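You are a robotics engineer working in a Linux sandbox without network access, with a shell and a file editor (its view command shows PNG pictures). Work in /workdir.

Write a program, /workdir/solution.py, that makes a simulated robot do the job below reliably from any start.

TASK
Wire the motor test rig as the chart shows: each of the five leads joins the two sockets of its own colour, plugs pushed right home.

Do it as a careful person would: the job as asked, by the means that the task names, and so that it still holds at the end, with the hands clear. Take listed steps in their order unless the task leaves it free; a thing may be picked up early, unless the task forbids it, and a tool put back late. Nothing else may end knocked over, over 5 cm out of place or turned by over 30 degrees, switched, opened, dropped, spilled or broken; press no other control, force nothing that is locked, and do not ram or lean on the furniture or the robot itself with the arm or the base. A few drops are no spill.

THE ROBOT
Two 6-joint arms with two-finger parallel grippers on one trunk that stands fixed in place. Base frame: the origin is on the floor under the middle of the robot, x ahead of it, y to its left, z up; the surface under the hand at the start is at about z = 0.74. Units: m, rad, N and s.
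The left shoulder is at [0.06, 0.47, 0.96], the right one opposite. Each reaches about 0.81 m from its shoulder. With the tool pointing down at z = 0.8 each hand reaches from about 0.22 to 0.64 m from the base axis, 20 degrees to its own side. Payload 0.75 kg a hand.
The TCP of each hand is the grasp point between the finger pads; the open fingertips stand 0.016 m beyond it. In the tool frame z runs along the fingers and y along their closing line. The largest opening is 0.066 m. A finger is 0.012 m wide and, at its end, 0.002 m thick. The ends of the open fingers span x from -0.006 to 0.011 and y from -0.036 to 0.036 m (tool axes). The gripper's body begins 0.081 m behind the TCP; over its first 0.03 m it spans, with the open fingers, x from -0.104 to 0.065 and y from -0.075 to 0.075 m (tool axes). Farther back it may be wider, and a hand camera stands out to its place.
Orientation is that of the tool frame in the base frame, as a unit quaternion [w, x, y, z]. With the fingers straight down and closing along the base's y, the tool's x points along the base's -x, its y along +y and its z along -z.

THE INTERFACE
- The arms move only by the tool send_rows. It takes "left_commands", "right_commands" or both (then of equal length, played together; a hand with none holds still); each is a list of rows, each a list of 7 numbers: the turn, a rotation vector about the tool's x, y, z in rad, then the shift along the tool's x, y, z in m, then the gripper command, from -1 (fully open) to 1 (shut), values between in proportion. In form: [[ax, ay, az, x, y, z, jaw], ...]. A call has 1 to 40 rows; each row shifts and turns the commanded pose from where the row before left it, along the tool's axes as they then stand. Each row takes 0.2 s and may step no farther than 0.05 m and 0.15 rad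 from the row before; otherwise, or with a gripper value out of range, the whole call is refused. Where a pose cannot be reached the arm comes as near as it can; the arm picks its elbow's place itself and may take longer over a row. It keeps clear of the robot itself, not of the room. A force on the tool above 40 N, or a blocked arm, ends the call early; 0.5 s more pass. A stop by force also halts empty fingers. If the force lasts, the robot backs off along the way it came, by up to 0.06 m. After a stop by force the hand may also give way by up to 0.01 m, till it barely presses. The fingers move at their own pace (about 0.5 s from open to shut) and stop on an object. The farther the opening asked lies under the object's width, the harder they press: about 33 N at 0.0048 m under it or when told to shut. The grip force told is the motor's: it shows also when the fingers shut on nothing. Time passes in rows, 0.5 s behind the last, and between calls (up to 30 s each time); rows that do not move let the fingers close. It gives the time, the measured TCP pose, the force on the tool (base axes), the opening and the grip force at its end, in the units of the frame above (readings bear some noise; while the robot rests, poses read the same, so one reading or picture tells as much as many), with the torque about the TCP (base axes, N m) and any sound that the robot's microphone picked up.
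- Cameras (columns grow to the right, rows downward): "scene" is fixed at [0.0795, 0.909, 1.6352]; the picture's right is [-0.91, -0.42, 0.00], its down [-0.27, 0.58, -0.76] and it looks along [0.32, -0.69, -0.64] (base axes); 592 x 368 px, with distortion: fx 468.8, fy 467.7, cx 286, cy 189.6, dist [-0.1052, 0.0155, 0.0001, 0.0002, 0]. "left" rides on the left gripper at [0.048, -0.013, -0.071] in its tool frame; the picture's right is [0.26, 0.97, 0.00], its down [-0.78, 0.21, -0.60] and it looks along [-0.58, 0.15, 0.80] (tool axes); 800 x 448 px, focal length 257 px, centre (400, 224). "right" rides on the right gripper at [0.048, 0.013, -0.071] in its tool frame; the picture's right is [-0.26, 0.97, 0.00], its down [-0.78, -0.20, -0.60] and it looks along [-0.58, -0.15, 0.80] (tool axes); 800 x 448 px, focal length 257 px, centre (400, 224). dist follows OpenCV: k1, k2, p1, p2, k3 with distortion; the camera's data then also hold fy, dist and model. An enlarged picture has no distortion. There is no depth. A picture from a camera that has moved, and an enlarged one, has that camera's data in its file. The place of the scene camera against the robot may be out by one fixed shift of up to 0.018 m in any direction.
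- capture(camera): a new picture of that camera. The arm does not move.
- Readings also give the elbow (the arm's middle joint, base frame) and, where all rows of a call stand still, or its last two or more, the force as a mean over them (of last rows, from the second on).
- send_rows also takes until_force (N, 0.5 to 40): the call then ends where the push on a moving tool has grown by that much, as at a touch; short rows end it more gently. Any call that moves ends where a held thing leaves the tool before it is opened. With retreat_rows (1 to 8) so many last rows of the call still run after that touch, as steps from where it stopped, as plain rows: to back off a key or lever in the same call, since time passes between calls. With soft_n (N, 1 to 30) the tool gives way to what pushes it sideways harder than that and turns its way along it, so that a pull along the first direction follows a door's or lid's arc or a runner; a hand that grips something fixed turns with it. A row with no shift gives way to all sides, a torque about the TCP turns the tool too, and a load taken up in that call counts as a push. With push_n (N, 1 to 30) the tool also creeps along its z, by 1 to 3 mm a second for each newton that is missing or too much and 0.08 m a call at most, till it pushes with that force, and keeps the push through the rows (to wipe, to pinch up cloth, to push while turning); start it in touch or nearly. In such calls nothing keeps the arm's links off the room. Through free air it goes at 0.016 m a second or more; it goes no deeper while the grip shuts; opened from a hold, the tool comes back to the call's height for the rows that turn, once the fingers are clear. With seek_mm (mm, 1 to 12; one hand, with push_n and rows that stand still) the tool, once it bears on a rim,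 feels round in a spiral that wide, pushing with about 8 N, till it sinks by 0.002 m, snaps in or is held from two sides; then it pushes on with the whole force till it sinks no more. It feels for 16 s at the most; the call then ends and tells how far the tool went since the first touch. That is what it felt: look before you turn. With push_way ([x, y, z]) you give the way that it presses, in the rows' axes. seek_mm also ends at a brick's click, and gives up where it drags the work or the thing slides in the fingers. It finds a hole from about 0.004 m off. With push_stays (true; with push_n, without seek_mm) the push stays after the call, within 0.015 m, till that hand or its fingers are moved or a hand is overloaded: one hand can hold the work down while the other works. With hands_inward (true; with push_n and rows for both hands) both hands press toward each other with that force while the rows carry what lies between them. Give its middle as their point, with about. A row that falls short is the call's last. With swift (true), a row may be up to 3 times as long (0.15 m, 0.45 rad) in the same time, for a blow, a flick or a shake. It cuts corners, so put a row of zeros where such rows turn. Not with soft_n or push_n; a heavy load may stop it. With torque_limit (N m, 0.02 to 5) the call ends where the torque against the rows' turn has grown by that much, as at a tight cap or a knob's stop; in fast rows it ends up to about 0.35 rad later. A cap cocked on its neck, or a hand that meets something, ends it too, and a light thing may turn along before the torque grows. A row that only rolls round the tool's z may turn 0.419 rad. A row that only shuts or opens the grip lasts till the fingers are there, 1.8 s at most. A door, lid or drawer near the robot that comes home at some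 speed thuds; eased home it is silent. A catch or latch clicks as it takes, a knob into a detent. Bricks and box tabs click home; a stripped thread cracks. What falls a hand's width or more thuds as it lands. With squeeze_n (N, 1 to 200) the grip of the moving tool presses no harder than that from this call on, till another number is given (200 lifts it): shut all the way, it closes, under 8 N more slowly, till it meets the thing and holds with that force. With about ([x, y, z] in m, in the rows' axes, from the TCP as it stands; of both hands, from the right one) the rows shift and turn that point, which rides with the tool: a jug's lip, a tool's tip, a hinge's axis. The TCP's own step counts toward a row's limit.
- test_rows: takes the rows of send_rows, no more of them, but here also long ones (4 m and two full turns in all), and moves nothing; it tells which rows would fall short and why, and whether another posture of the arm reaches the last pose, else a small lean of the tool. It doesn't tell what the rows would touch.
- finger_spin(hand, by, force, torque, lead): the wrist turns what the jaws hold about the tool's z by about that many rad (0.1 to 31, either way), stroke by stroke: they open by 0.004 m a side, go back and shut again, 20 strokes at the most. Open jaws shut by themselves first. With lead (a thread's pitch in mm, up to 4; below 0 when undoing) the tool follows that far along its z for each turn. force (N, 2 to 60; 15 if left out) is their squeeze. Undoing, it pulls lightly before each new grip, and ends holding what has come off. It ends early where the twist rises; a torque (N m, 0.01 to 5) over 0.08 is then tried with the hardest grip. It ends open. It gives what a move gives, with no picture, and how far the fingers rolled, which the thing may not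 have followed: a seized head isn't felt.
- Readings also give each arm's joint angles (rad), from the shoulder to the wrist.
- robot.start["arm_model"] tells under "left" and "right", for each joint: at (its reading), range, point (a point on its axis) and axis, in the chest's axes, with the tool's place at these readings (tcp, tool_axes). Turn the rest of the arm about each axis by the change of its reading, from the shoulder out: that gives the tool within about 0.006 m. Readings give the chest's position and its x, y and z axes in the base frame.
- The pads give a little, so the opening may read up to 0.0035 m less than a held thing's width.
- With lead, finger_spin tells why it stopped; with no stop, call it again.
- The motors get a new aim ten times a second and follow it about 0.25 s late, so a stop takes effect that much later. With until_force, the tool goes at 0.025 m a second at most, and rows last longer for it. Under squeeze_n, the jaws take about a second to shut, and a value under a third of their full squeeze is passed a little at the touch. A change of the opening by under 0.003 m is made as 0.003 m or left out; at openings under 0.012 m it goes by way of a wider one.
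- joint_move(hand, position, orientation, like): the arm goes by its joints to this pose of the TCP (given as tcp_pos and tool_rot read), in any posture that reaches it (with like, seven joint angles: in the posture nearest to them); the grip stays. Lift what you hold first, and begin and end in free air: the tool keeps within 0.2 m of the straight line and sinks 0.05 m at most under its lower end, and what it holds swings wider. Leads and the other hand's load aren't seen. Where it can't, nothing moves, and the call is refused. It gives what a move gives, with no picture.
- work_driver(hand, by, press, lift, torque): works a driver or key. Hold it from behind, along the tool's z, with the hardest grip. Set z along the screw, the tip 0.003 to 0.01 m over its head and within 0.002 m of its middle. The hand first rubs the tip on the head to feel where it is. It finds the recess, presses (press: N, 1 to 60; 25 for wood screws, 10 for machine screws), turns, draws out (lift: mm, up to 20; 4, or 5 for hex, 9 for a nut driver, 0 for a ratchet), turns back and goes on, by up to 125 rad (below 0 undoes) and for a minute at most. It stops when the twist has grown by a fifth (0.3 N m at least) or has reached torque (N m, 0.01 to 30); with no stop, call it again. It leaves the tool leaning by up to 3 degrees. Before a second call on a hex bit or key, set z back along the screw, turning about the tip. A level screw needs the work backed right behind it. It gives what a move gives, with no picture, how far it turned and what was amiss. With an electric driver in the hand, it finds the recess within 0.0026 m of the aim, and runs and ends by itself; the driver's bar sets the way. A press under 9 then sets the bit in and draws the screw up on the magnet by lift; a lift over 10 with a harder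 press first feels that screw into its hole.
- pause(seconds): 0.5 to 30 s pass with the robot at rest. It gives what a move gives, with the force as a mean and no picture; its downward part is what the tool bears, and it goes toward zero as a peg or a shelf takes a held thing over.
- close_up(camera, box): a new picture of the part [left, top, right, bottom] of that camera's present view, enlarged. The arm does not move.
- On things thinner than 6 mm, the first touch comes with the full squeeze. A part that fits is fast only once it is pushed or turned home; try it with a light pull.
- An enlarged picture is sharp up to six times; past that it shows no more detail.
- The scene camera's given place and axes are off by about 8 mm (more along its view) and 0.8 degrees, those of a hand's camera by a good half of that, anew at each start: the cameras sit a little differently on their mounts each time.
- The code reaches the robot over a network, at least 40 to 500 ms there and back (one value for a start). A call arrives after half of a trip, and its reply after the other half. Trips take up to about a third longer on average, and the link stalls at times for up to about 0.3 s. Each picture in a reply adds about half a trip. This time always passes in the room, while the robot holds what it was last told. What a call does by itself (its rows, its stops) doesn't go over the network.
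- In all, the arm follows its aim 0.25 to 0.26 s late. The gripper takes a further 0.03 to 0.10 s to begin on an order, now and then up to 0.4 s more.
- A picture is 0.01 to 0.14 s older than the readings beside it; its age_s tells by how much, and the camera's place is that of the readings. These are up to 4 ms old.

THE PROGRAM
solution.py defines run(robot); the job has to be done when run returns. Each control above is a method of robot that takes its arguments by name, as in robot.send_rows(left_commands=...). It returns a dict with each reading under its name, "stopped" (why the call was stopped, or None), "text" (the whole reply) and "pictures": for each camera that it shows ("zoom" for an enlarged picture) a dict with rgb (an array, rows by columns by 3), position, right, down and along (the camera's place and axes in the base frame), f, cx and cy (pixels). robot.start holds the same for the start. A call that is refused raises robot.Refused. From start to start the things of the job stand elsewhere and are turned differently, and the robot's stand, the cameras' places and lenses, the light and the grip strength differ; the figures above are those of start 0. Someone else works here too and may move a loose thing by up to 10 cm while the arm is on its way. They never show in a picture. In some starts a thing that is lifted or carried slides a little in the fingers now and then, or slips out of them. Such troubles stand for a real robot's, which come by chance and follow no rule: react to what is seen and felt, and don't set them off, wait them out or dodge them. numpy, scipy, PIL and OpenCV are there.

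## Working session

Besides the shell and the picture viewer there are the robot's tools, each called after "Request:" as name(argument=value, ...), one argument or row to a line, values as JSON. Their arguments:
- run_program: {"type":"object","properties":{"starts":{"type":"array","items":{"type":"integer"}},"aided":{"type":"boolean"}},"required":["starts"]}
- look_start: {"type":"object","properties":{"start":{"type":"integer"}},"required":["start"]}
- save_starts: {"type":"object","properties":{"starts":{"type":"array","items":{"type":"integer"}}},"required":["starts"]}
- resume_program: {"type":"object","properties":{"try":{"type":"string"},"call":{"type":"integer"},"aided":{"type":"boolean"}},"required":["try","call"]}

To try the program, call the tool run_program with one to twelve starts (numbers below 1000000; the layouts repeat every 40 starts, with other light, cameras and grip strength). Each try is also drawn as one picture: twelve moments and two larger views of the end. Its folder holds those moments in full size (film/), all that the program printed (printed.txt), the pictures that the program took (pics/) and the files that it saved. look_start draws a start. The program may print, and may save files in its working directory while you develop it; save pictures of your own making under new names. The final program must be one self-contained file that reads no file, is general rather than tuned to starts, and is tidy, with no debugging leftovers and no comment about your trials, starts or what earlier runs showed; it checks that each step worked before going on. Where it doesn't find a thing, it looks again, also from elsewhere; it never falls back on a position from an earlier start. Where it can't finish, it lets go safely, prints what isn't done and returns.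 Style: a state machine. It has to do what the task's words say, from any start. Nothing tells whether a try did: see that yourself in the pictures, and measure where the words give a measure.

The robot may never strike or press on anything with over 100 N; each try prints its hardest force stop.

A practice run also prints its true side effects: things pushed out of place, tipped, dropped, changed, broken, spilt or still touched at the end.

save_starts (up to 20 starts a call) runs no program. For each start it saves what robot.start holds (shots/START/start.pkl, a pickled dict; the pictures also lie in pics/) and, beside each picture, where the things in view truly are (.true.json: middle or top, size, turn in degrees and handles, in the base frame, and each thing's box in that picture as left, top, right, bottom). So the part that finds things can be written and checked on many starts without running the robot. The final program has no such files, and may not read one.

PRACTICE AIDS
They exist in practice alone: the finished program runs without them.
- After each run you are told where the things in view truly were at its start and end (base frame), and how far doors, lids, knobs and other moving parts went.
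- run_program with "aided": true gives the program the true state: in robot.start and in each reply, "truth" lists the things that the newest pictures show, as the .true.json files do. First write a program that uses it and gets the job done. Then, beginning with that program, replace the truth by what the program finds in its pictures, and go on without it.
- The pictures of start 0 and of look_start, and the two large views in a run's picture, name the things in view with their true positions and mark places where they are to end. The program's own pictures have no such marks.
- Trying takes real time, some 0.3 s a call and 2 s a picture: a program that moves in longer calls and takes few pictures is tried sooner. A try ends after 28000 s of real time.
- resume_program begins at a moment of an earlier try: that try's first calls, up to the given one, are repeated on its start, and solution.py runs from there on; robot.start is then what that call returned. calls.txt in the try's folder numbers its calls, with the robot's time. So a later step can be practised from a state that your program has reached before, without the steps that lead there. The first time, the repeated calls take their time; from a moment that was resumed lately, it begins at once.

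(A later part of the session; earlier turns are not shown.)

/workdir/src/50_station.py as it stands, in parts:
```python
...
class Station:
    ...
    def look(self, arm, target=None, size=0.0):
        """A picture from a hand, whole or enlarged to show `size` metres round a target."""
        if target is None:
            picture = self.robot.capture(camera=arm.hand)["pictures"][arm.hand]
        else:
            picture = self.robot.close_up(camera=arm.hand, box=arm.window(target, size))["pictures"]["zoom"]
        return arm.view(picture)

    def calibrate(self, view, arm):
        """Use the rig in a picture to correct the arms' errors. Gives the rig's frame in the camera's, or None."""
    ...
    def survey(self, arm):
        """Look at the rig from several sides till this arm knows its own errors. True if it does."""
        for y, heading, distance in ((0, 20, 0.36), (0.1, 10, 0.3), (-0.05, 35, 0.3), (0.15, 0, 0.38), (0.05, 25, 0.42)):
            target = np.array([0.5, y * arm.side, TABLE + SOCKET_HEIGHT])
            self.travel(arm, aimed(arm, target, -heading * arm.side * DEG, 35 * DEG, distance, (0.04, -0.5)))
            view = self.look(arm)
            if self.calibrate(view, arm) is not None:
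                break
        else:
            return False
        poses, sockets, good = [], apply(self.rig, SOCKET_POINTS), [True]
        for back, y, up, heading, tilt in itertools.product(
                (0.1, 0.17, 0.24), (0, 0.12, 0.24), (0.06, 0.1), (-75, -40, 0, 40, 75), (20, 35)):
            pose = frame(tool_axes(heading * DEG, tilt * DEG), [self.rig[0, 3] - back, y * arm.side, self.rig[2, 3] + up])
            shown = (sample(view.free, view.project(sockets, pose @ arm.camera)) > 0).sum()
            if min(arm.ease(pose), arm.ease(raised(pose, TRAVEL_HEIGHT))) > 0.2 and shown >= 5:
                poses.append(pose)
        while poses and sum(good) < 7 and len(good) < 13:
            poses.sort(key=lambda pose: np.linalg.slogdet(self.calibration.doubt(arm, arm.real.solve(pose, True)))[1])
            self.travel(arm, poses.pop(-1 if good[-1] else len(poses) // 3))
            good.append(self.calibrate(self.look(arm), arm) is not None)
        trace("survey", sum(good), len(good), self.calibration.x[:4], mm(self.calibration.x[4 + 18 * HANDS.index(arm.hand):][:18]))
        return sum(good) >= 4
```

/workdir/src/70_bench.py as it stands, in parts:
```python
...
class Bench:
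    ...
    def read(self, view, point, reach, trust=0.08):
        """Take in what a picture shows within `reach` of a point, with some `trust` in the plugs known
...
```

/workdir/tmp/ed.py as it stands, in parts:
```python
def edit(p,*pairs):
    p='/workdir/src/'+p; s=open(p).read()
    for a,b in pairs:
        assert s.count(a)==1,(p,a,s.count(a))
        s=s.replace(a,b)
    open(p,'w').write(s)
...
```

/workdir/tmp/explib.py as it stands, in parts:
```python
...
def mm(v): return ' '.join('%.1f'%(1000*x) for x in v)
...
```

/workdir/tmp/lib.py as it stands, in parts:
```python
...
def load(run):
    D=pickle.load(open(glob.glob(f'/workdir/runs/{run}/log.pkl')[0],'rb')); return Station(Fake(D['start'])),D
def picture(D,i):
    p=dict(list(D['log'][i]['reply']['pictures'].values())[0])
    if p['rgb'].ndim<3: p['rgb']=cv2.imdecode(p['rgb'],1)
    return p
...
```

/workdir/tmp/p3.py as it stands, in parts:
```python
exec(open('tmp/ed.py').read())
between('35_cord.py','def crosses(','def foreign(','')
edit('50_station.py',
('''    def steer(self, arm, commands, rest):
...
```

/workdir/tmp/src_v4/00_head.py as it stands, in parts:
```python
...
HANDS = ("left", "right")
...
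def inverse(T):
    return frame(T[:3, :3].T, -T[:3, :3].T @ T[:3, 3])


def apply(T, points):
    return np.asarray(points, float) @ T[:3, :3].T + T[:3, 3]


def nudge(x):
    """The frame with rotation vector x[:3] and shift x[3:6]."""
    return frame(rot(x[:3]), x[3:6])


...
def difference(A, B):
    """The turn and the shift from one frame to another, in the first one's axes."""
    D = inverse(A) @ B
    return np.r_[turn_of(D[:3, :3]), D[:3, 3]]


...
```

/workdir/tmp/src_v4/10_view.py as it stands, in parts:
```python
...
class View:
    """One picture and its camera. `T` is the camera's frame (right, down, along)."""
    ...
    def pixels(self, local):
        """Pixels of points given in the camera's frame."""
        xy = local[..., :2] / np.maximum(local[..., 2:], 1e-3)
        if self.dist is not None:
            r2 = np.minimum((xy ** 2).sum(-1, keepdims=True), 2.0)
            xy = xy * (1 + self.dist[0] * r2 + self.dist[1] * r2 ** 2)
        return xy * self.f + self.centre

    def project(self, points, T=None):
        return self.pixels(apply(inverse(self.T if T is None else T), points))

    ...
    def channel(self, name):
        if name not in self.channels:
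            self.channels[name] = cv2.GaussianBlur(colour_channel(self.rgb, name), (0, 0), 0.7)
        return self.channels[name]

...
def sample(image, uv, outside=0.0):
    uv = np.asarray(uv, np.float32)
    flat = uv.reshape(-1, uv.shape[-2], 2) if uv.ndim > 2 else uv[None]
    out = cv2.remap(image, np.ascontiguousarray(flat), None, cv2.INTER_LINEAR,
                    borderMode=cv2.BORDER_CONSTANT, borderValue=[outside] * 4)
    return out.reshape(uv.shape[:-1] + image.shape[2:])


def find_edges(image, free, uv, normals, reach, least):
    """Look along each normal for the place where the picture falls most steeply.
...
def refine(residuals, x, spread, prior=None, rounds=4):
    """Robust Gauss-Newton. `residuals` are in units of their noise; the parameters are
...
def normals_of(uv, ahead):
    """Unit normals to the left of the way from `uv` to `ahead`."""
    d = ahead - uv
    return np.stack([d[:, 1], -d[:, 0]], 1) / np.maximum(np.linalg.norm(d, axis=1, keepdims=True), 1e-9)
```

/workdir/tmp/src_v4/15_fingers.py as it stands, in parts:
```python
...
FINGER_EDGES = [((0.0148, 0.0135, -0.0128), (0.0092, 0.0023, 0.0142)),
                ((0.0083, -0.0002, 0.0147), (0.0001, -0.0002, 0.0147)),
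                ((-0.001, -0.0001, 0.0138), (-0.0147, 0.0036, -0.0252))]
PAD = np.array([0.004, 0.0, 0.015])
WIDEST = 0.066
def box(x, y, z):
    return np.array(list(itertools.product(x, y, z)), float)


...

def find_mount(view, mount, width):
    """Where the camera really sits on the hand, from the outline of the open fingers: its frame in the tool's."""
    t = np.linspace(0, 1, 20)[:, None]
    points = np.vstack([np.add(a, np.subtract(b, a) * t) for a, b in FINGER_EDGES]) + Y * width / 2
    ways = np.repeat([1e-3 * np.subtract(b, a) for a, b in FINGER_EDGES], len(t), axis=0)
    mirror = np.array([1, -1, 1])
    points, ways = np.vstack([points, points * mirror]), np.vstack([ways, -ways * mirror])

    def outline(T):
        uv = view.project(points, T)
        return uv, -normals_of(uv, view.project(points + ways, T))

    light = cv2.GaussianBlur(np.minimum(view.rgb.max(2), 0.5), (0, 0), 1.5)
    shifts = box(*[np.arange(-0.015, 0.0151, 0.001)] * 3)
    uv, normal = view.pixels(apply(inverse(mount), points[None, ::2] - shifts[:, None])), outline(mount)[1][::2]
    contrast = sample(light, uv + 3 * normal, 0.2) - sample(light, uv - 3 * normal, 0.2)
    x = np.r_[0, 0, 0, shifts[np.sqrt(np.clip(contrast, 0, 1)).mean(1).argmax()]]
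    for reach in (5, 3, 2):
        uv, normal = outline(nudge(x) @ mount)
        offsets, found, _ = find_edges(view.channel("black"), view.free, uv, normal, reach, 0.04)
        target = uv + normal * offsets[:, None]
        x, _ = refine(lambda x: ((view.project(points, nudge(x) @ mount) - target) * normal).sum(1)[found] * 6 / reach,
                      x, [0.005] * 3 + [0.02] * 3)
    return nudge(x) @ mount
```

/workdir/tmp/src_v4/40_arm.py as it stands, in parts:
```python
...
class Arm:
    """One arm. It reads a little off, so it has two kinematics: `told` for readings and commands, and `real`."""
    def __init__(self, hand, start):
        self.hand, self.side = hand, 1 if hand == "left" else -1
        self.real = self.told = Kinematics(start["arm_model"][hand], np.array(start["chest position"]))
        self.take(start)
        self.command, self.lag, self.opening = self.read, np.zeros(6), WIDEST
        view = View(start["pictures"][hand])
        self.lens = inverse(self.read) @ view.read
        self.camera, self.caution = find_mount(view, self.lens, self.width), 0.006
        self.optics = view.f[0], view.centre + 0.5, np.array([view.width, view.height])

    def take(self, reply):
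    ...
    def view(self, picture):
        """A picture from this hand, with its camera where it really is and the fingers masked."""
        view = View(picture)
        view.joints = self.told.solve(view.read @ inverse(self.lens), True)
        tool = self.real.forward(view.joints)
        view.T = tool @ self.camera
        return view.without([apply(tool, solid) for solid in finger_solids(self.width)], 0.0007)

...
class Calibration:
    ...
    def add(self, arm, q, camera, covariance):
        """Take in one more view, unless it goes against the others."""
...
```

View /workdir/tmp/o.png

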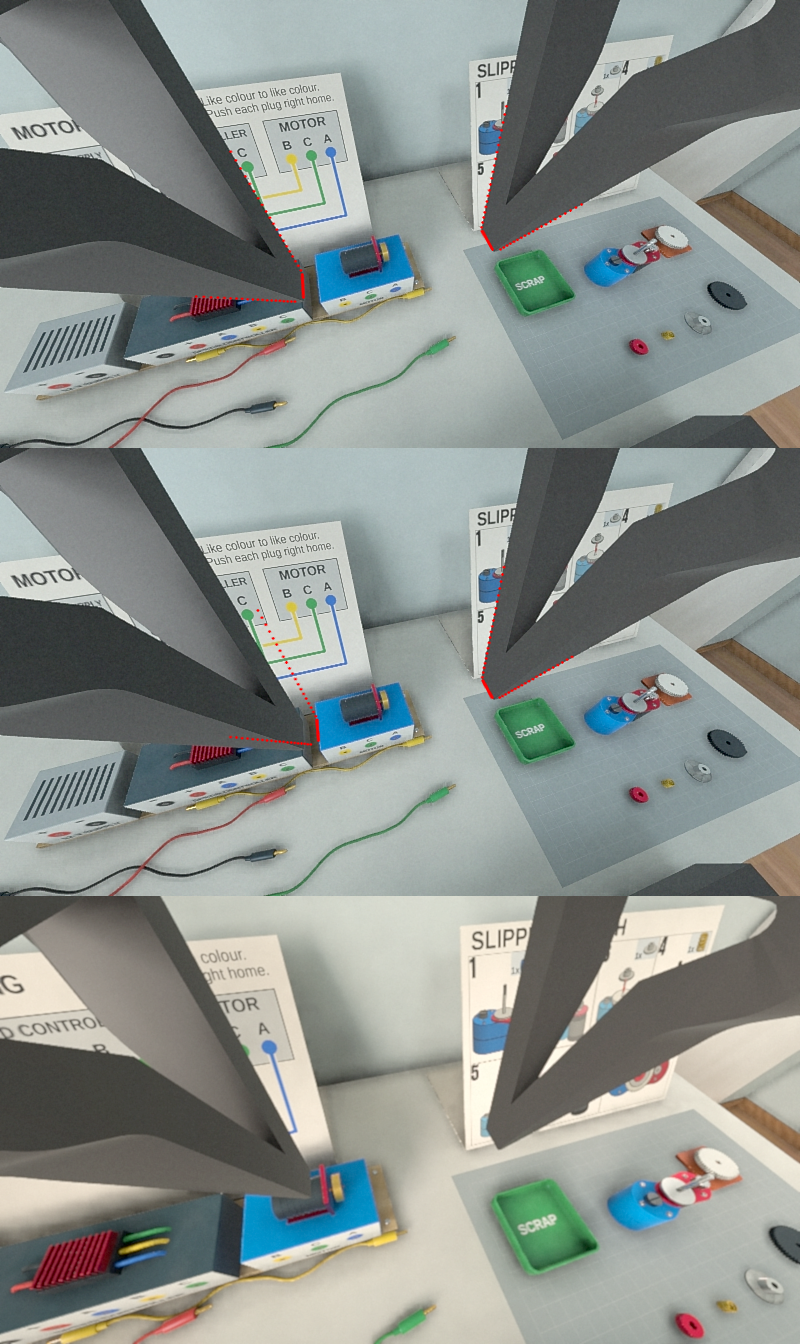

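```bash
cd /workdir && cp -r src tmp/src_v5 && cat > tmp/p1.py <<'EOF'
exec(open('tmp/ed.py').read())
s=open('src/15_fingers.py').read()
i=s.index('def find_mount')
s=s[:i]+'''def find_mount(view, mount, width):
    """Where the camera really sits on the hand, from the outline of the open fingers.
    Gives the share of the outline that fits, and the camera's frame in the tool's."""
    t = np.linspace(0, 1, 20)[:, None]
    points = np.vstack([np.add(a, np.subtract(b, a) * t) for a, b in FINGER_EDGES]) + Y * width / 2
    ways = np.repeat([1e-3 * np.subtract(b, a) for a, b in FINGER_EDGES], len(t), axis=0)
    mirror = np.array([1, -1, 1])
    points, ways = np.vstack([points, points * mirror]), np.vstack([ways, -ways * mirror])

    def outline(T):
        uv = view.project(points, T)
        return uv, -normals_of(uv, view.project(points + ways, T))

    def fit(x):
        for reach in (7, 5, 3, 2):
            uv, normal = outline(nudge(x) @ mount)
            offsets, found, _ = find_edges(view.channel("black"), view.free, uv, normal, reach, 0.04)
            target = uv + normal * offsets[:, None]
            x, _ = refine(lambda x: ((view.project(points, nudge(x) @ mount) - target) * normal).sum(1)[found] * 6 / reach,
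                          x, [0.005] * 3 + [0.02] * 3)
        return (found / (1 + offsets ** 2)).mean(), nudge(x) @ mount

    light = cv2.GaussianBlur(np.minimum(view.rgb.max(2), 0.5), (0, 0), 2.0)
    shifts = box(*[np.arange(-0.018, 0.0181, 0.001)] * 3)
    uv, normal = view.pixels(apply(inverse(mount), points[None, ::3] - shifts[:, None])), outline(mount)[1][::3]
    contrast = np.vstack([sample(light, part + 4 * normal, 0.2) - sample(light, part - 4 * normal, 0.2)
                          for part in np.array_split(uv, 2)])
    merits, fits = np.sqrt(np.clip(contrast, 0, 1)).mean(1), []
    for _ in range(6):
        shift = shifts[merits.argmax()]
        fits.append(fit(np.r_[0, 0, 0, shift]))
        merits[np.linalg.norm(shifts - shift, axis=1) < 0.004] = 0
    return max(fits, key=lambda found: found[0])
'''
open('src/15_fingers.py','w').write(s)
edit('40_arm.py',("self.camera, self.caution = find_mount(view, self.lens, self.width), 0.006","(self.mount_share, self.camera), self.caution = find_mount(view, self.lens, self.width), 0.006"))
EOF
python3 tmp/p1.py; cat > tmp/mt4.py <<'EOF'
exec(open('/workdir/tmp/lib.py').read())
seen=set()
for f in sorted(glob.glob('runs/0[12]*/log.pkl'))[::-1]:
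    k=int(f.split('start')[1].split('/')[0])
    if k in seen: continue
    seen.add(k)
    D=pickle.load(open(f,'rb'))
    for h in HANDS:
        t0=time.time(); a=Arm(h,D['start']); t0=time.time()-t0
        F=[(a.mount_share,a.camera)]+[find_mount(View(picture(D,i)),a.lens,a.width) for i,c in enumerate(D['log'][:34]) if c['name']=='capture' and c['args']['camera']==h]
        tips=np.array([apply(inverse(T),PAD) for s,T in F]); P=np.array([T[:3,3] for s,T in F]); R=np.array([difference(a.lens,T)[:3] for s,T in F])
        print(k,h[0],'%.1fs'%t0,'share',' '.join('%.2f'%s for s,T in F),'| pad',mm(np.linalg.norm(tips-np.median(tips,0),axis=1)),'| rot',mm(np.linalg.norm(R-np.median(R,0),axis=1)))
EOF
timeout 560 python3 tmp/mt4.py | cut -c1-200
```

```text
95 l 0.3s share 0.98 0.95 0.90 0.94 0.85 0.93 0.91 0.79 | pad 0.0 0.0 0.0 0.0 0.0 0.0 0.1 0.1 | rot 0.7 0.9 1.7 0.9 1.0 0.7 1.9 0.3
95 r 0.2s share 0.94 0.91 0.90 0.97 0.94 0.97 0.76 0.86 | pad 0.0 0.0 0.1 0.1 0.2 0.1 0.0 0.1 | rot 1.0 2.2 0.9 0.8 0.4 1.0 0.9 2.3
89 l 0.2s share 0.96 0.92 0.94 0.94 0.92 0.95 0.89 0.91 | pad 0.0 0.1 0.1 0.0 0.1 0.0 0.0 0.0 | rot 0.3 1.6 1.7 1.5 1.8 0.3 0.7 1.0
89 r 0.2s share 0.85 0.94 0.82 0.69 0.98 0.86 0.96 0.87 | pad 0.0 0.0 0.0 1.0 0.0 0.0 0.0 0.0 | rot 1.2 0.7 1.1 4.4 0.8 1.1 0.4 1.6
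67 l 0.2s share 0.94 0.95 0.97 0.90 0.66 0.92 0.78 0.92 | pad 0.0 0.1 0.1 0.1 0.1 0.0 0.0 0.1 | rot 1.9 2.4 1.8 2.1 2.4 1.6 1.1 0.6
67 r 0.2s share 0.79 0.99 0.89 0.95 0.89 0.67 0.74 0.90 | pad 0.2 0.1 0.0 0.1 0.2 0.3 0.0 0.2 | rot 2.8 0.8 1.1 2.4 0.9 1.0 0.6 1.8
66 l 0.2s share 0.92 0.97 0.97 0.94 0.60 0.94 0.75 0.91 | pad 0.1 0.1 0.1 0.0 1.1 0.1 0.0 0.1 | rot 0.8 1.7 0.8 1.2 11.1 2.7 3.4 0.6
66 r 0.2s share 0.72 0.99 0.73 0.94 0.94 0.95 0.72 0.83 | pad 0.1 0.0 0.0 0.0 0.1 0.0 0.1 0.0 | rot 3.8 1.0 0.4 1.1 0.1 0.8 2.2 0.4
62 l 0.2s share 0.92 0.95 0.75 0.95 0.95 0.96 0.90 0.83 | pad 0.0 0.0 0.1 0.0 0.0 0.0 0.0 0.0 | rot 0.7 1.2 3.1 0.7 0.9 1.5 0.5 0.3
62 r 0.2s share 0.96 0.98 0.90 0.93 0.83 0.98 0.91 0.85 | pad 0.0 0.1 0.0 0.1 0.1 0.1 0.1 0.0 | rot 0.3 0.4 1.2 1.2 2.3 1.5 1.1 1.6
60 l 0.2s share 0.90 0.96 0.94 0.86 0.96 0.92 0.98 0.82 | pad 0.0 0.0 0.1 0.0 0.0 0.1 0.0 0.1 | rot 1.2 0.8 1.0 1.7 0.6 1.1 0.5 2.9
60 r 0.2s share 0.94 0.87 0.97 0.88 0.86 0.95 0.94 0.92 | pad 0.0 0.1 0.1 0.1 0.1 0.0 0.1 0.0 | rot 1.1 3.7 1.6 0.6 1.3 1.8 0.6 2.4
58 l 0.2s share 0.94 0.89 0.99 0.89 0.96 0.96 0.96 0.97 | pad 0.0 0.1 0.0 0.1 0.0 0.0 0.0 0.0 | rot 0.4 1.1 0.7 1.7 0.9 1.0 2.7 0.7
58 r 0.2s share 0.89 0.94 0.73 0.97 0.94 0.85 0.72 0.94 | pad 0.0 0.1 0.2 0.1 0.1 0.0 0.1 0.0 | rot 2.5 1.2 1.7 0.6 1.8 1.4 1.6 0.5
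56 l 0.2s share 0.90 0.91 0.78 0.83 0.78 0.91 0.86 0.97 0.73 | pad 0.0 0.1 0.5 0.1 0.2 0.0 0.0 0.1 0.1 | rot 0.7 2.7 6.8 2.3 1.5 1.2 1.9 1.4 1.1
56 r 0.2s share 0.89 0.93 0.91 0.97 0.94 0.95 0.70 0.88 | pad 0.0 0.1 0.1 0.1 0.1 0.1 0.9 0.1 | rot 2.9 4.2 0.6 0.6 1.2 3.9 6.7 1.9
52 l 0.2s share 0.89 0.96 0.90 0.92 0.98 0.96 0.87 0.97 | pad 0.0 0.0 0.0 0.1 0.0 0.0 0.0 0.0 | rot 0.3 0.4 1.3 5.3 1.0 1.2 0.5 1.6
52 r 0.2s share 0.96 0.85 0.89 0.98 0.95 0.95 0.99 0.92 | pad 0.0 0.1 0.0 0.1 0.0 0.1 0.1 0.0 | rot 1.7 2.5 2.4 0.3 1.9 0.5 0.1 2.2
47 l 0.2s share 0.96 0.86 0.98 0.90 0.95 0.96 0.98 0.95 | pad 0.1 0.0 0.0 0.1 0.0 0.0 0.0 0.1 | rot 1.3 0.2 0.5 3.4 0.9 2.8 0.9 1.1
47 r 0.2s share 0.96 0.97 0.92 0.86 0.92 0.94 0.94 0.91 | pad 0.0 0.0 0.0 0.0 0.1 0.0 0.2 0.0 | rot 0.7 0.4 1.0 1.7 2.0 1.2 1.5 1.2
44 l 0.2s share 0.93 0.95 0.90 0.78 0.90 0.88 0.99 0.94 | pad 0.1 0.1 0.1 0.1 0.1 0.1 0.1 0.1 | rot 0.7 1.2 3.1 1.2 2.3 0.8 1.0 1.6
44 r 0.2s share 0.92 0.88 0.91 0.96 0.89 0.70 0.80 0.82 | pad 0.0 0.1 0.0 0.0 0.0 0.0 0.1 0.0 | rot 0.6 1.8 1.1 0.7 0.4 2.1 2.2 1.5
29 l 0.2s share 0.88 0.83 0.92 0.88 0.92 0.97 0.92 0.96 | pad 0.0 0.0 0.1 0.1 0.1 0.1 0.1 0.0 | rot 0.9 1.1 3.6 0.6 4.8 1.5 1.0 1.1
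29 r 0.2s share 0.94 0.68 0.95 0.88 0.84 0.95 0.95 0.85 | pad 0.0 0.0 0.0 0.0 0.1 0.0 0.0 0.1 | rot 0.7 1.0 0.4 0.8 0.4 1.1 2.3 1.4
61 l 0.2s share 0.96 0.89 0.97 0.89 0.91 0.93 0.94 0.95 | pad 0.0 0.1 0.0 0.1 0.0 0.0 0.0 0.0 | rot 0.4 0.8 0.7 0.9 0.3 0.6 1.8 0.6
61 r 0.2s share 0.86 0.96 0.72 0.94 0.93 0.85 0.80 0.95 | pad 0.1 0.0 0.0 0.1 0.1 0.1 0.0 0.0 | rot 1.5 0.7 0.7 2.6 2.5 0.3 1.8 2.2
55 l 0.2s share 0.96 0.97 0.74 0.95 0.97 0.75 0.80 0.91 | pad 0.0 0.0 0.0 0.1 0.1 0.0 0.2 0.0 | rot 0.5 1.0 1.8 0.8 1.2 2.4 4.5 1.1
55 r 0.2s share 0.94 0.82 0.90 0.96 0.75 0.98 0.84 0.70 | pad 0.0 0.1 0.1 0.1 0.1 0.1 0.0 0.2 | rot 1.8 2.2 0.7 2.3 0.8 3.6 0.3 1.4
51 l 0.2s share 0.94 0.76 0.96 0.87 0.94 0.93 0.96 0.99 | pad 0.0 0.1 0.0 0.0 0.0 0.0 0.1 0.0 | rot 0.2 2.2 0.9 1.7 1.4 1.3 0.7 0.7
51 r 0.2s share 0.93 0.98 0.65 0.94 0.93 0.87 0.80 0.93 | pad 0.1 0.1 14.1 0.1 0.1 0.2 0.0 0.2 | rot 1.0 1.6 29.2 0.7 1.3 1.5 3.2 3.0
50 l 0.2s share 0.94 0.98 0.96 0.96 0.89 0.91 0.86 0.93 | pad 0.0 0.1 0.0 0.0 0.1 0.1 0.0 0.1 | rot 0.4 2.3 0.5 2.5 2.3 2.0 1.2 1.5
50 r 0.2s share 0.92 0.98 0.70 0.98 0.89 0.86 0.96 0.89 | pad 0.0 0.0 0.0 0.0 0.0 0.1 0.0 0.0 | rot 0.9 0.5 0.7 0.4 0.5 0.7 0.2 1.2
49 l 0.2s share 0.94 0.98 0.96 0.89 0.92 0.95 0.86 0.96 | pad 0.1 0.1 0.1 0.0 0.1 0.0 0.0 0.0 | rot 1.5 0.6 1.7 1.5 2.4 1.0 1.6 1.5
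49 r 0.2s share 0.95 0.99 0.80 0.94 0.98 0.86 0.81 0.98 | pad 0.0 0.1 0.0 0.0 0.0 0.1 0.1 0.0 | rot 0.4 0.5 0.5 0.7 0.4 0.4 1.4 1.5
24 l 0.2s share 0.93 0.91 0.77 0.90 0.83 0.95 0.88 0.90 | pad 0.1 0.0 0.2 0.0 0.1 0.0 0.1 0.1 | rot 1.4 1.3 3.1 2.1 0.3 1.3 1.5 1.2
24 r 0.2s share 0.96 0.96 0.92 0.96 0.92 0.98 0.83 0.86 | pad 0.0 0.1 0.0 0.0 0.0 0.1 0.0 0.1 | rot 1.2 0.2 1.2 2.1 0.9 1.9 1.3 1.9
22 l 0.2s share 0.89 0.95 0.82 0.92 0.96 0.95 0.96 0.94 | pad 0.1 0.0 0.1 0.1 0.1 0.1 0.0 0.0 | rot 3.5 1.0 3.7 2.0 0.8 3.2 0.7 0.3
22 r 0.2s share 0.90 0.99 0.93 0.91 0.94 0.92 0.92 0.79 | pad 0.0 0.1 0.0 0.0 0.0 0.1 0.1 0.1 | rot 0.6 0.7 1.3 0.7 2.5 1.4 1.3 1.6
18 l 0.2s share 0.92 0.83 0.86 0.85 0.94 0.95 0.95 0.96 | pad 0.0 0.0 0.3 0.1 0.0 0.1 0.0 0.1 | rot 3.3 0.5 4.0 4.6 0.6 3.2 1.6 1.4
18 r 0.2s share 0.97 0.93 0.70 0.99 0.93 0.88 0.88 0.92 | pad 0.0 0.0 3.7 0.0 0.0 0.0 0.0 0.1 | rot 0.4 1.7 7.5 1.2 1.0 0.8 1.8 0.5
9 l 0.3s share 0.95 0.87 0.97 0.79 0.96 0.92 0.97 0.88 | pad 0.0 0.0 0.0 0.2 0.0 0.0 0.1 0.0 | rot 1.0 1.0 1.0 4.3 0.2 0.4 1.4 0.7
9 r 0.2s share 0.82 0.99 0.92 0.85 0.98 0.97 0.98 0.79 | pad 0.1 0.0 0.0 0.1 0.0 0.1 0.1 0.2 | rot 4.0 0.9 0.9 3.6 0.6 0.3 1.7 1.3
5 l 0.2s share 0.95 0.89 0.78 0.92 0.92 0.88 0.84 0.82 | pad 0.1 0.0 0.4 0.0 0.0 0.1 0.0 0.0 | rot 2.0 0.4 5.5 1.6 0.4 2.0 2.5 0.9
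5 r 0.2s share 0.98 0.99 0.95 0.97 0.96 0.90 0.98 0.88 | pad 0.0 0.1 0.0 0.1 0.0 0.0 0.0 0.0 | rot 0.4 0.2 0.4 0.2 0.9 0.2 0.5 0.4
4 l 0.2s share 0.86 0.96 0.84 0.80 0.96 0.86 0.96 0.95 | pad 0.1 0.0 0.2 0.0 0.1 0.1 0.0 0.0 | rot 4.2 2.3 7.2 2.5 3.4 3.3 0.2 1.3
4 r 0.2s share 0.83 0.99 0.91 0.97 0.89 0.77 0.72 0.90 | pad 0.1 0.0 0.1 0.1 0.1 0.1 0.1 0.1 | rot 1.3 0.9 1.3 2.9 0.8 0.4 2.0 1.1
26 l 0.2s share 0.90 0.98 0.99 0.93 0.60 0.94 0.78 0.92 | pad 0.1 0.1 0.1 0.0 2.9 0.0 0.0 0.1 | rot 0.9 1.6 1.5 2.6 32.9 1.1 1.4 1.1
26 r 0.2s share 0.72 0.99 0.84 0.94 0.95 0.82 0.93 0.73 | pad 0.0 0.1 0.0 0.1 0.1 0.1 0.1 0.1 | rot 1.0 1.6 1.5 0.7 0.7 1.3 1.2 2.5
25 l 0.2s share 0.97 0.90 0.78 0.91 0.93 0.96 0.95 0.95 | pad 0.0 0.0 0.1 0.0 0.0 0.0 0.0 0.0 | rot 0.5 0.2 2.0 1.9 0.4 0.5 0.1 0.3
25 r 0.2s share 0.91 0.95 0.93 0.95 0.92 0.84 0.77 0.89 | pad 0.0 0.0 0.0 0.0 0.1 0.1 0.1 0.0 | rot 0.5 0.7 1.0 1.3 2.4 1.1 1.6 1.7
23 l 0.2s share 0.93 0.95 0.87 0.93 0.83 0.96 0.92 0.91 | pad 0.0 0.1 0.0 0.0 0.1 0.0 0.0 0.1 | rot 1.0 1.0 2.1 1.4 2.0 0.3 0.3 2.3
23 r 0.2s share 0.98 0.86 0.91 0.99 0.95 0.95 0.90 0.94 | pad 0.1 0.1 0.0 0.0 0.0 0.0 0.1 0.0 | rot 0.7 2.6 1.3 1.2 1.4 0.6 0.9 0.9
20 l 0.2s share 0.92 0.96 0.90 0.97 0.73 0.79 0.97 0.97 0.96 | pad 0.0 0.1 0.0 0.1 0.1 0.2 0.1 0.0 0.0 | rot 1.2 1.0 1.1 2.1 0.1 6.9 2.4 0.3 1.4
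20 r 0.2s share 0.96 0.86 0.83 0.92 0.77 0.87 0.93 | pad 0.0 0.0 0.0 0.1 0.1 0.0 0.1 | rot 0.3 2.5 1.4 0.6 2.0 1.1 2.2
13 l 0.2s share 0.93 0.96 0.94 0.96 0.98 0.90 0.90 0.87 | pad 0.0 0.0 0.1 0.1 0.0 0.1 0.1 0.1 | rot 1.6 2.9 1.0 3.1 1.0 1.0 3.8 1.5
13 r 0.2s share 0.97 0.86 0.93 0.99 0.96 0.96 0.90 0.87 | pad 0.0 0.0 0.0 0.1 0.1 0.1 0.1 0.0 | rot 1.1 0.6 1.4 1.1 1.9 2.6 0.2 1.1
8 l 0.2s share 0.95 0.89 0.92 0.84 0.97 0.86 0.93 | pad 0.0 0.0 0.0 0.1 0.0 0.0 0.0 | rot 0.2 1.5 0.5 4.2 0.9 1.6 0.3
8 r 0.2s share 0.96 0.95 0.72 0.96 0.77 0.87 0.86 | pad 0.1 0.1 0.1 0.0 0.0 0.0 0.0 | rot 1.1 1.0 0.9 1.0 1.2 0.6 1.1
21 l 0.2s share 0.97 0.88 0.99 0.95 0.94 0.82 0.95 | pad 0.0 0.1 0.0 0.1 0.0 0.0 0.0 | rot 1.3 2.2 1.4 1.7 1.1 0.6 1.3
21 r 0.2s share 0.94 0.96 0.77 0.93 0.87 0.97 0.84 | pad 0.0 0.0 0.0 0.0 0.0 0.0 0.0 | rot 0.2 1.0 0.5 0.5 0.6 0.8 0.4
19 l 0.2s share 0.93 0.86 0.92 0.89 0.85 0.83 0.90 | pad 0.0 0.1 0.1 0.1 0.2 0.0 0.0 | rot 0.7 0.8 1.4 4.2 4.4 2.1 1.3
19 r 0.2s share 0.88 0.97 0.89 0.89 0.95 0.97 0.96 | pad 0.2 0.0 0.0 0.1 0.1 0.1 0.0 | rot 2.3 1.1 0.7 1.7 0.6 2.4 1.7
17 l 0.2s share 0.96 0.85 0.94 0.92 0.95 0.76 0.95 | pad 0.0 0.0 0.0 0.1 0.0 0.1 0.0 | rot 1.2 0.9 0.8 3.5 0.4 1.4 0.6
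17 r 0.2s share 0.93 0.97 0.89 0.83 0.83 0.97 0.94 | pad 0.0 0.1 0.2 0.1 0.0 0.0 0.0 | rot 0.2 1.6 1.6 1.9 2.1 1.1 0.9
16 l 0.2s share 0.96 0.89 0.68 0.89 0.84 0.98 0.86 | pad 0.0 0.1 1.5 0.1 0.1 0.0 0.0 | rot 0.5 1.5 28.0 1.0 0.7 0.8 0.2
16 r 0.2s share 0.86 0.79 0.87 0.95 0.85 0.96 0.76 | pad 0.0 0.0 0.1 0.1 0.0 0.1 0.0 | rot 1.7 1.0 0.8 1.2 0.8 0.5 0.9
15 l 0.2s share 0.94 0.91 0.83 0.91 0.89 0.91 0.90 0.95 0.98 | pad 0.0 0.1 0.0 0.0 0.1 0.0 0.1 0.1 0.0 | rot 0.2 0.9 0.4 0.2 0.8 1.0 0.7 1.3 0.3
15 r 0.2s share 0.94 0.88 0.92 0.96 0.82 0.97 0.81 | pad 0.0 0.1 0.0 0.0 0.1 0.1 0.0 | rot 0.5 0.8 0.4 1.0 0.6 2.1 1.1
14 l 0.2s share 0.94 0.80 0.80 0.96 0.88 0.94 0.89 | pad 0.0 0.1 0.1 0.0 0.0 0.0 0.0 | rot 1.2 0.7 0.8 1.2 0.7 1.7 0.3
14 r 0.2s share 0.95 0.97 0.90 0.93 0.95 0.94 0.79 | pad 0.0 0.1 0.1 0.1 0.0 0.0 0.3 | rot 2.4 1.4 1.0 2.2 1.0 1.3 2.6
10 l 0.2s share 0.94 0.98 0.95 0.96 0.96 0.85 0.94 | pad 0.1 0.1 0.0 0.1 0.0 0.0 0.0 | rot 0.9 0.3 1.0 1.6 1.1 0.9 0.7
10 r 0.2s share 0.86 0.99 0.77 0.90 0.90 0.83 0.90 | pad 0.1 0.0 0.0 0.0 0.1 0.1 0.1 | rot 1.6 0.0 0.9 1.2 1.2 2.0 0.9
0 l 0.2s share 0.93 0.86 0.78 0.94 0.95 0.93 0.94 | pad 0.0 0.1 0.0 0.0 0.0 0.0 0.1 | rot 0.3 2.1 0.3 0.5 0.4 0.9 0.1
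0 r 0.2s share 0.90 0.81 0.86 0.95 0.86 0.81 0.98 | pad 0.0 0.1 0.1 0.0 0.0 0.1 0.1 | rot 1.1 1.8 0.8 1.9 1.6 1.0 0.4
7 l 0.2s share 0.92 0.86 0.96 0.91 0.97 0.80 0.92 | pad 0.0 0.0 0.0 0.0 0.0 0.1 0.0 | rot 0.7 0.6 0.6 0.6 0.7 1.6 0.8
7 r 0.2s share 0.93 0.95 0.92 0.81 0.82 0.97 0.91 | pad 0.1 0.0 0.1 0.1 0.3 0.0 0.0 | rot 2.5 0.6 0.9 1.2 11.2 1.0 1.0
3 l 0.2s share 0.96 0.91 0.93 0.89 0.89 0.94 0.90 | pad 0.0 0.0 0.1 0.1 0.0 0.0 0.1 | rot 0.8 0.1 0.6 3.7 0.1 0.6 1.8
3 r 0.2s share 0.94 0.88 0.90 0.94 0.88 0.90 0.84 | pad 0.0 0.0 0.1 0.1 0.1 0.0 0.0 | rot 0.2 0.1 1.4 0.9 0.8 1.1 0.3
28 l 0.2s share 0.95 0.98 0.89 0.95 0.94 0.93 0.88 | pad 0.0 0.0 0.0 0.0 0.0 0.0 0.0 | rot 0.3 0.3 0.9 1.3 0.9 0.9 1.8
28 r 0.2s share 0.90 0.95 0.86 0.72 0.86 0.92 0.83 0.92 0.96 | pad 0.0 0.1 0.0 0.1 0.1 0.1 0.1 0.1 0.1 | rot 2.2 0.7 0.9 2.9 1.2 1.2 1.3 1.1 1.3
27 l 0.2s share 0.93 0.98 0.98 0.63 0.95 0.90 0.93 | pad 0.0 0.1 0.0 0.6 0.1 0.1 0.0 | rot 0.1 0.2 0.5 15.1 0.9 0.5 2.6
27 r 0.2s share 0.86 0.97 0.94 0.68 0.89 0.91 0.84 | pad 0.1 0.0 0.1 0.2 0.2 0.0 0.0 | rot 2.3 1.8 0.7 3.5 1.9 0.5 0.6
2 l 0.2s share 0.92 0.87 0.91 0.92 0.99 0.95 0.93 | pad 0.1 0.1 0.1 0.0 0.0 0.1 0.0 | rot 0.0 1.6 1.5 3.1 1.8 2.7 1.7
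2 r 0.2s share 0.90 0.94 0.92 0.98 0.91 0.98 0.76 | pad 0.1 0.0 0.1 0.0 0.0 0.0 0.0 | rot 3.0 1.2 0.7 0.3 0.6 0.1 1.9
12 l 0.2s share 0.95 0.96 0.84 0.88 0.97 0.90 0.95 | pad 0.0 0.0 0.2 0.1 0.0 0.1 0.0 | rot 0.1 1.1 4.2 5.3 2.2 0.7 2.5
12 r 0.2s share 0.96 0.99 0.90 0.90 0.90 0.98 0.91 | pad 0.0 0.1 0.0 0.1 0.0 0.0 0.1 | rot 2.7 0.7 2.1 1.4 0.8 0.7 0.5
11 l 0.2s share 0.94 0.90 0.98 0.91 0.95 0.73 0.95 | pad 0.0 0.1 0.1 0.0 0.0 0.0 0.1 | rot 1.1 0.4 0.7 1.6 0.2 0.6 2.2
11 r 0.2s share 0.94 0.97 0.82 0.88 0.88 0.87 0.93 | pad 0.1 0.0 0.1 0.1 0.1 0.0 0.1 | rot 3.5 0.7 3.3 0.6 2.2 2.7 0.4
1 l 0.2s share 0.97 0.85 0.95 0.85 0.90 0.78 0.91 | pad 0.0 0.0 0.0 0.0 0.0 0.1 0.0 | rot 1.8 1.0 1.1 2.2 0.6 1.9 1.8
1 r 0.2s share 0.86 0.94 0.74 0.93 0.93 0.86 0.68 | pad 0.1 0.1 0.1 0.1 0.1 0.1 2.4 | rot 2.3 0.3 2.3 1.6 2.9 0.7 26.7
6 l 0.2s share 0.93 0.99 0.98 0.74 0.89 0.81 0.96 | pad 0.1 0.0 0.0 0.1 0.0 0.0 0.0 | rot 1.6 0.2 1.0 3.9 1.3 0.2 0.5
6 r 0.2s share 0.84 0.99 0.83 0.90 0.90 0.91 0.80 | pad 0.2 0.0 0.0 0.1 0.1 0.0 0.1 | rot 2.0 0.7 1.0 1.6 1.2 2.4 1.2
```

```bash
cd /workdir && cat > tmp/p2.py <<'EOF'
exec(open('tmp/ed.py').read())
edit('40_arm.py',("""        self.lens = inverse(self.read) @ view.read
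        (self.mount_share, self.camera), self.caution = find_mount(view, self.lens, self.width), 0.006
        self.optics = view.f[0], view.centre + 0.5, np.array([view.width, view.height])
""","""        self.lens, self.caution = inverse(self.read) @ view.read, 0.006
        self.mount_share, self.camera = find_mount(view, self.lens, self.width)
        self.optics = view.f[0], view.centre + 0.5, np.array([view.width, view.height])

    def check_mount(self, picture):
        \"\"\"Keep the camera's place on the hand that fits the open fingers best.\"\"\"
        share, camera = find_mount(View(picture), self.lens, self.width)
        if share > self.mount_share:
            self.mount_share, self.camera = share, camera
"""))
edit('50_station.py',("""            picture = self.robot.capture(camera=arm.hand)["pictures"][arm.hand]
""","""            picture = self.robot.capture(camera=arm.hand)["pictures"][arm.hand]
            if arm.opening == WIDEST:
                arm.check_mount(picture)
"""),("""            if self.calibrate(view, arm) is not None:
                break
""","""            if arm.mount_share > 0.76 and self.calibrate(view, arm) is not None:
                break
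"""))
EOF
python3 tmp/p2.py; python3 tmp/ev.py '021_start67' | cut -c1-330; python3 tmp/ev.py '021_start47' | cut -c1-330
```

```text
== 021_start67 Fblu s yel7 Fbla 
  140 take yellow 303.3 -132.9 71 -> 5 right 12 8; grip 19 off -0.0 -0.9 -1.2 w 0.0102; 148 STOP stopped in row 5 (right hand): the held thing left the tool; the commanded pose is now the
   yel5 s gre6 gre8 blu4 s 
  348 fetch blue None; fetch cost 3.4 least 1.9 8; pinch left 228.6 -65.1 heading -142 tilt 15 off 0.3 -0.1 -0.8 w 0.0003 to 325.0 140.1; 362 STOP stopped in row 12 (left hand): the force on the tool changed by as much as was asked; the 
   s 
  405 fetch red None; fetch cost 17.9 least 3.9 6; pinch right 376.0 -217.1 heading 86 tilt 15 off -1.4 0.4 -3.6 w 0.0019 to 269.1 117.9; 422 STOP stopped in row 33 (right hand): the force on the tool changed by as much as was asked; the
   s s 
  466 fetch red None; fetch cost 3.2 least 2.9 20; pinch left 308.8 -32.5 heading -86 tilt 15 off 0.5 -0.8 -3.1 w 0.0019 to 299.1 228.3; 477 STOP stopped in row 8 (left hand): the force on the tool changed by as much as was asked; the c
   s Fbla? s Fbla? s Fblu 
  628 take blue 315.0 208.8 121 -> 9 left 17 8 relay; grip 19 off 0.1 0.3 -0.8 w 0.0099; lay 293.4 11.8 0
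   blu9 s Fred? 
  737 take black 259.8 -129.3 51 -> 1 right 12 8 relay; grip 19 off 1.6 2.8 -0.9 w 0.0102; lay 297.5 41.2 45
   bla1 s Fbla? Fbla bla2 
  903 take red 300.4 -362.6 21 -> 3 right 27 -16; 910 STOP  stopped in row 1 (right hand): the force on the tool passed its limit at 40 N (the readin
   red3 s Fred? red0 
  1074 END picks 26 troubles 5
== 021_start47 gre6 Fyel s Fgre s gre8 Fyel yel5 
  213 take yellow 310.4 -191.0 -82 -> 7 right 22 0; grip 16 off -0.5 -1.9 -2.1 w 0.0103; line(p13 0.74 tip -22.7,3.2,12.0); line; in; push; 254 socket 1.0 0.96 2.6 0; press 7; NOSNAP(18.5)
   blu9 blu4 Fbla 
  367 fetch red 342.3 -164.3; fetch cost 4.4 least 2.6 18; pinch right 463.9 -29.1 heading 69 tilt 28 off -0.9 4.6 2.5 w 0.0 to 266.0 110.7; drawn w 0.0
   Fred s Fred? s bla1 bla2 Fred 
  546 take red 399.6 -175.1 99 -> 0 right 22 0 relay; grip 19 off -0.1 0.5 -2.6 w 0.0099; lay 341.7 -8.8 0
  564 take red 292.5 -195.7 -43 -> 3 right 22 0; grip 19 off -0.2 0.9 -0.2 w 0.0097; line(p21 0.89 tip -21.9,-1.1,10.6); line; in; 597 STOP  stopped in row 3 (right hand): the force on the tool passed its limit at 40 N (the readin; NOSNAP(11.4); 607 STOP  stopped in row 3 (right hand): the force on the tool passed its limit at 4
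   red3 Fred s red0 
  765 END picks 22 troubles 0
```

```bash
cd /workdir && cat tmp/ov.py | head -30; python3 tmp/ov.py 021_start67 0 1100 3 0.62
```

```text
exec(open('/workdir/tmp/lib.py').read())
# ov.py RUN lo hi cols scale: the overview pictures
run=sys.argv[1]; st,D=load(run); ims=[];lab=[]; L=[l.split() for l in open(f'/workdir/runs/{run}/trace.txt') if l[0]!='.']
O=[n for n,w in enumerate(L) if w[1]=='layers'][int(sys.argv[2]):int(sys.argv[3])]
for n in O:
    i=int(L[n][0])-1; nx=next((w for w in L[n:] if w[1] in('take','fetch','END')),None)
    im=(255*(picture(D,i)['rgb'][::-1,::-1,::-1]/255.)**0.75).astype(np.uint8).copy()
    cv2.putText(im,' '.join(L[n][2:]),(5,405),0,0.9,(128,0,128),2); cv2.putText(im,'next '+' '.join(nx[1:5]+nx[6:8]),(5,438),0,0.9,(0,0,0),2)
    ims.append(im); lab.append(i)
mont(ims,'/workdir/tmp/o.png',int(sys.argv[4]),float(sys.argv[5]),lab)
```

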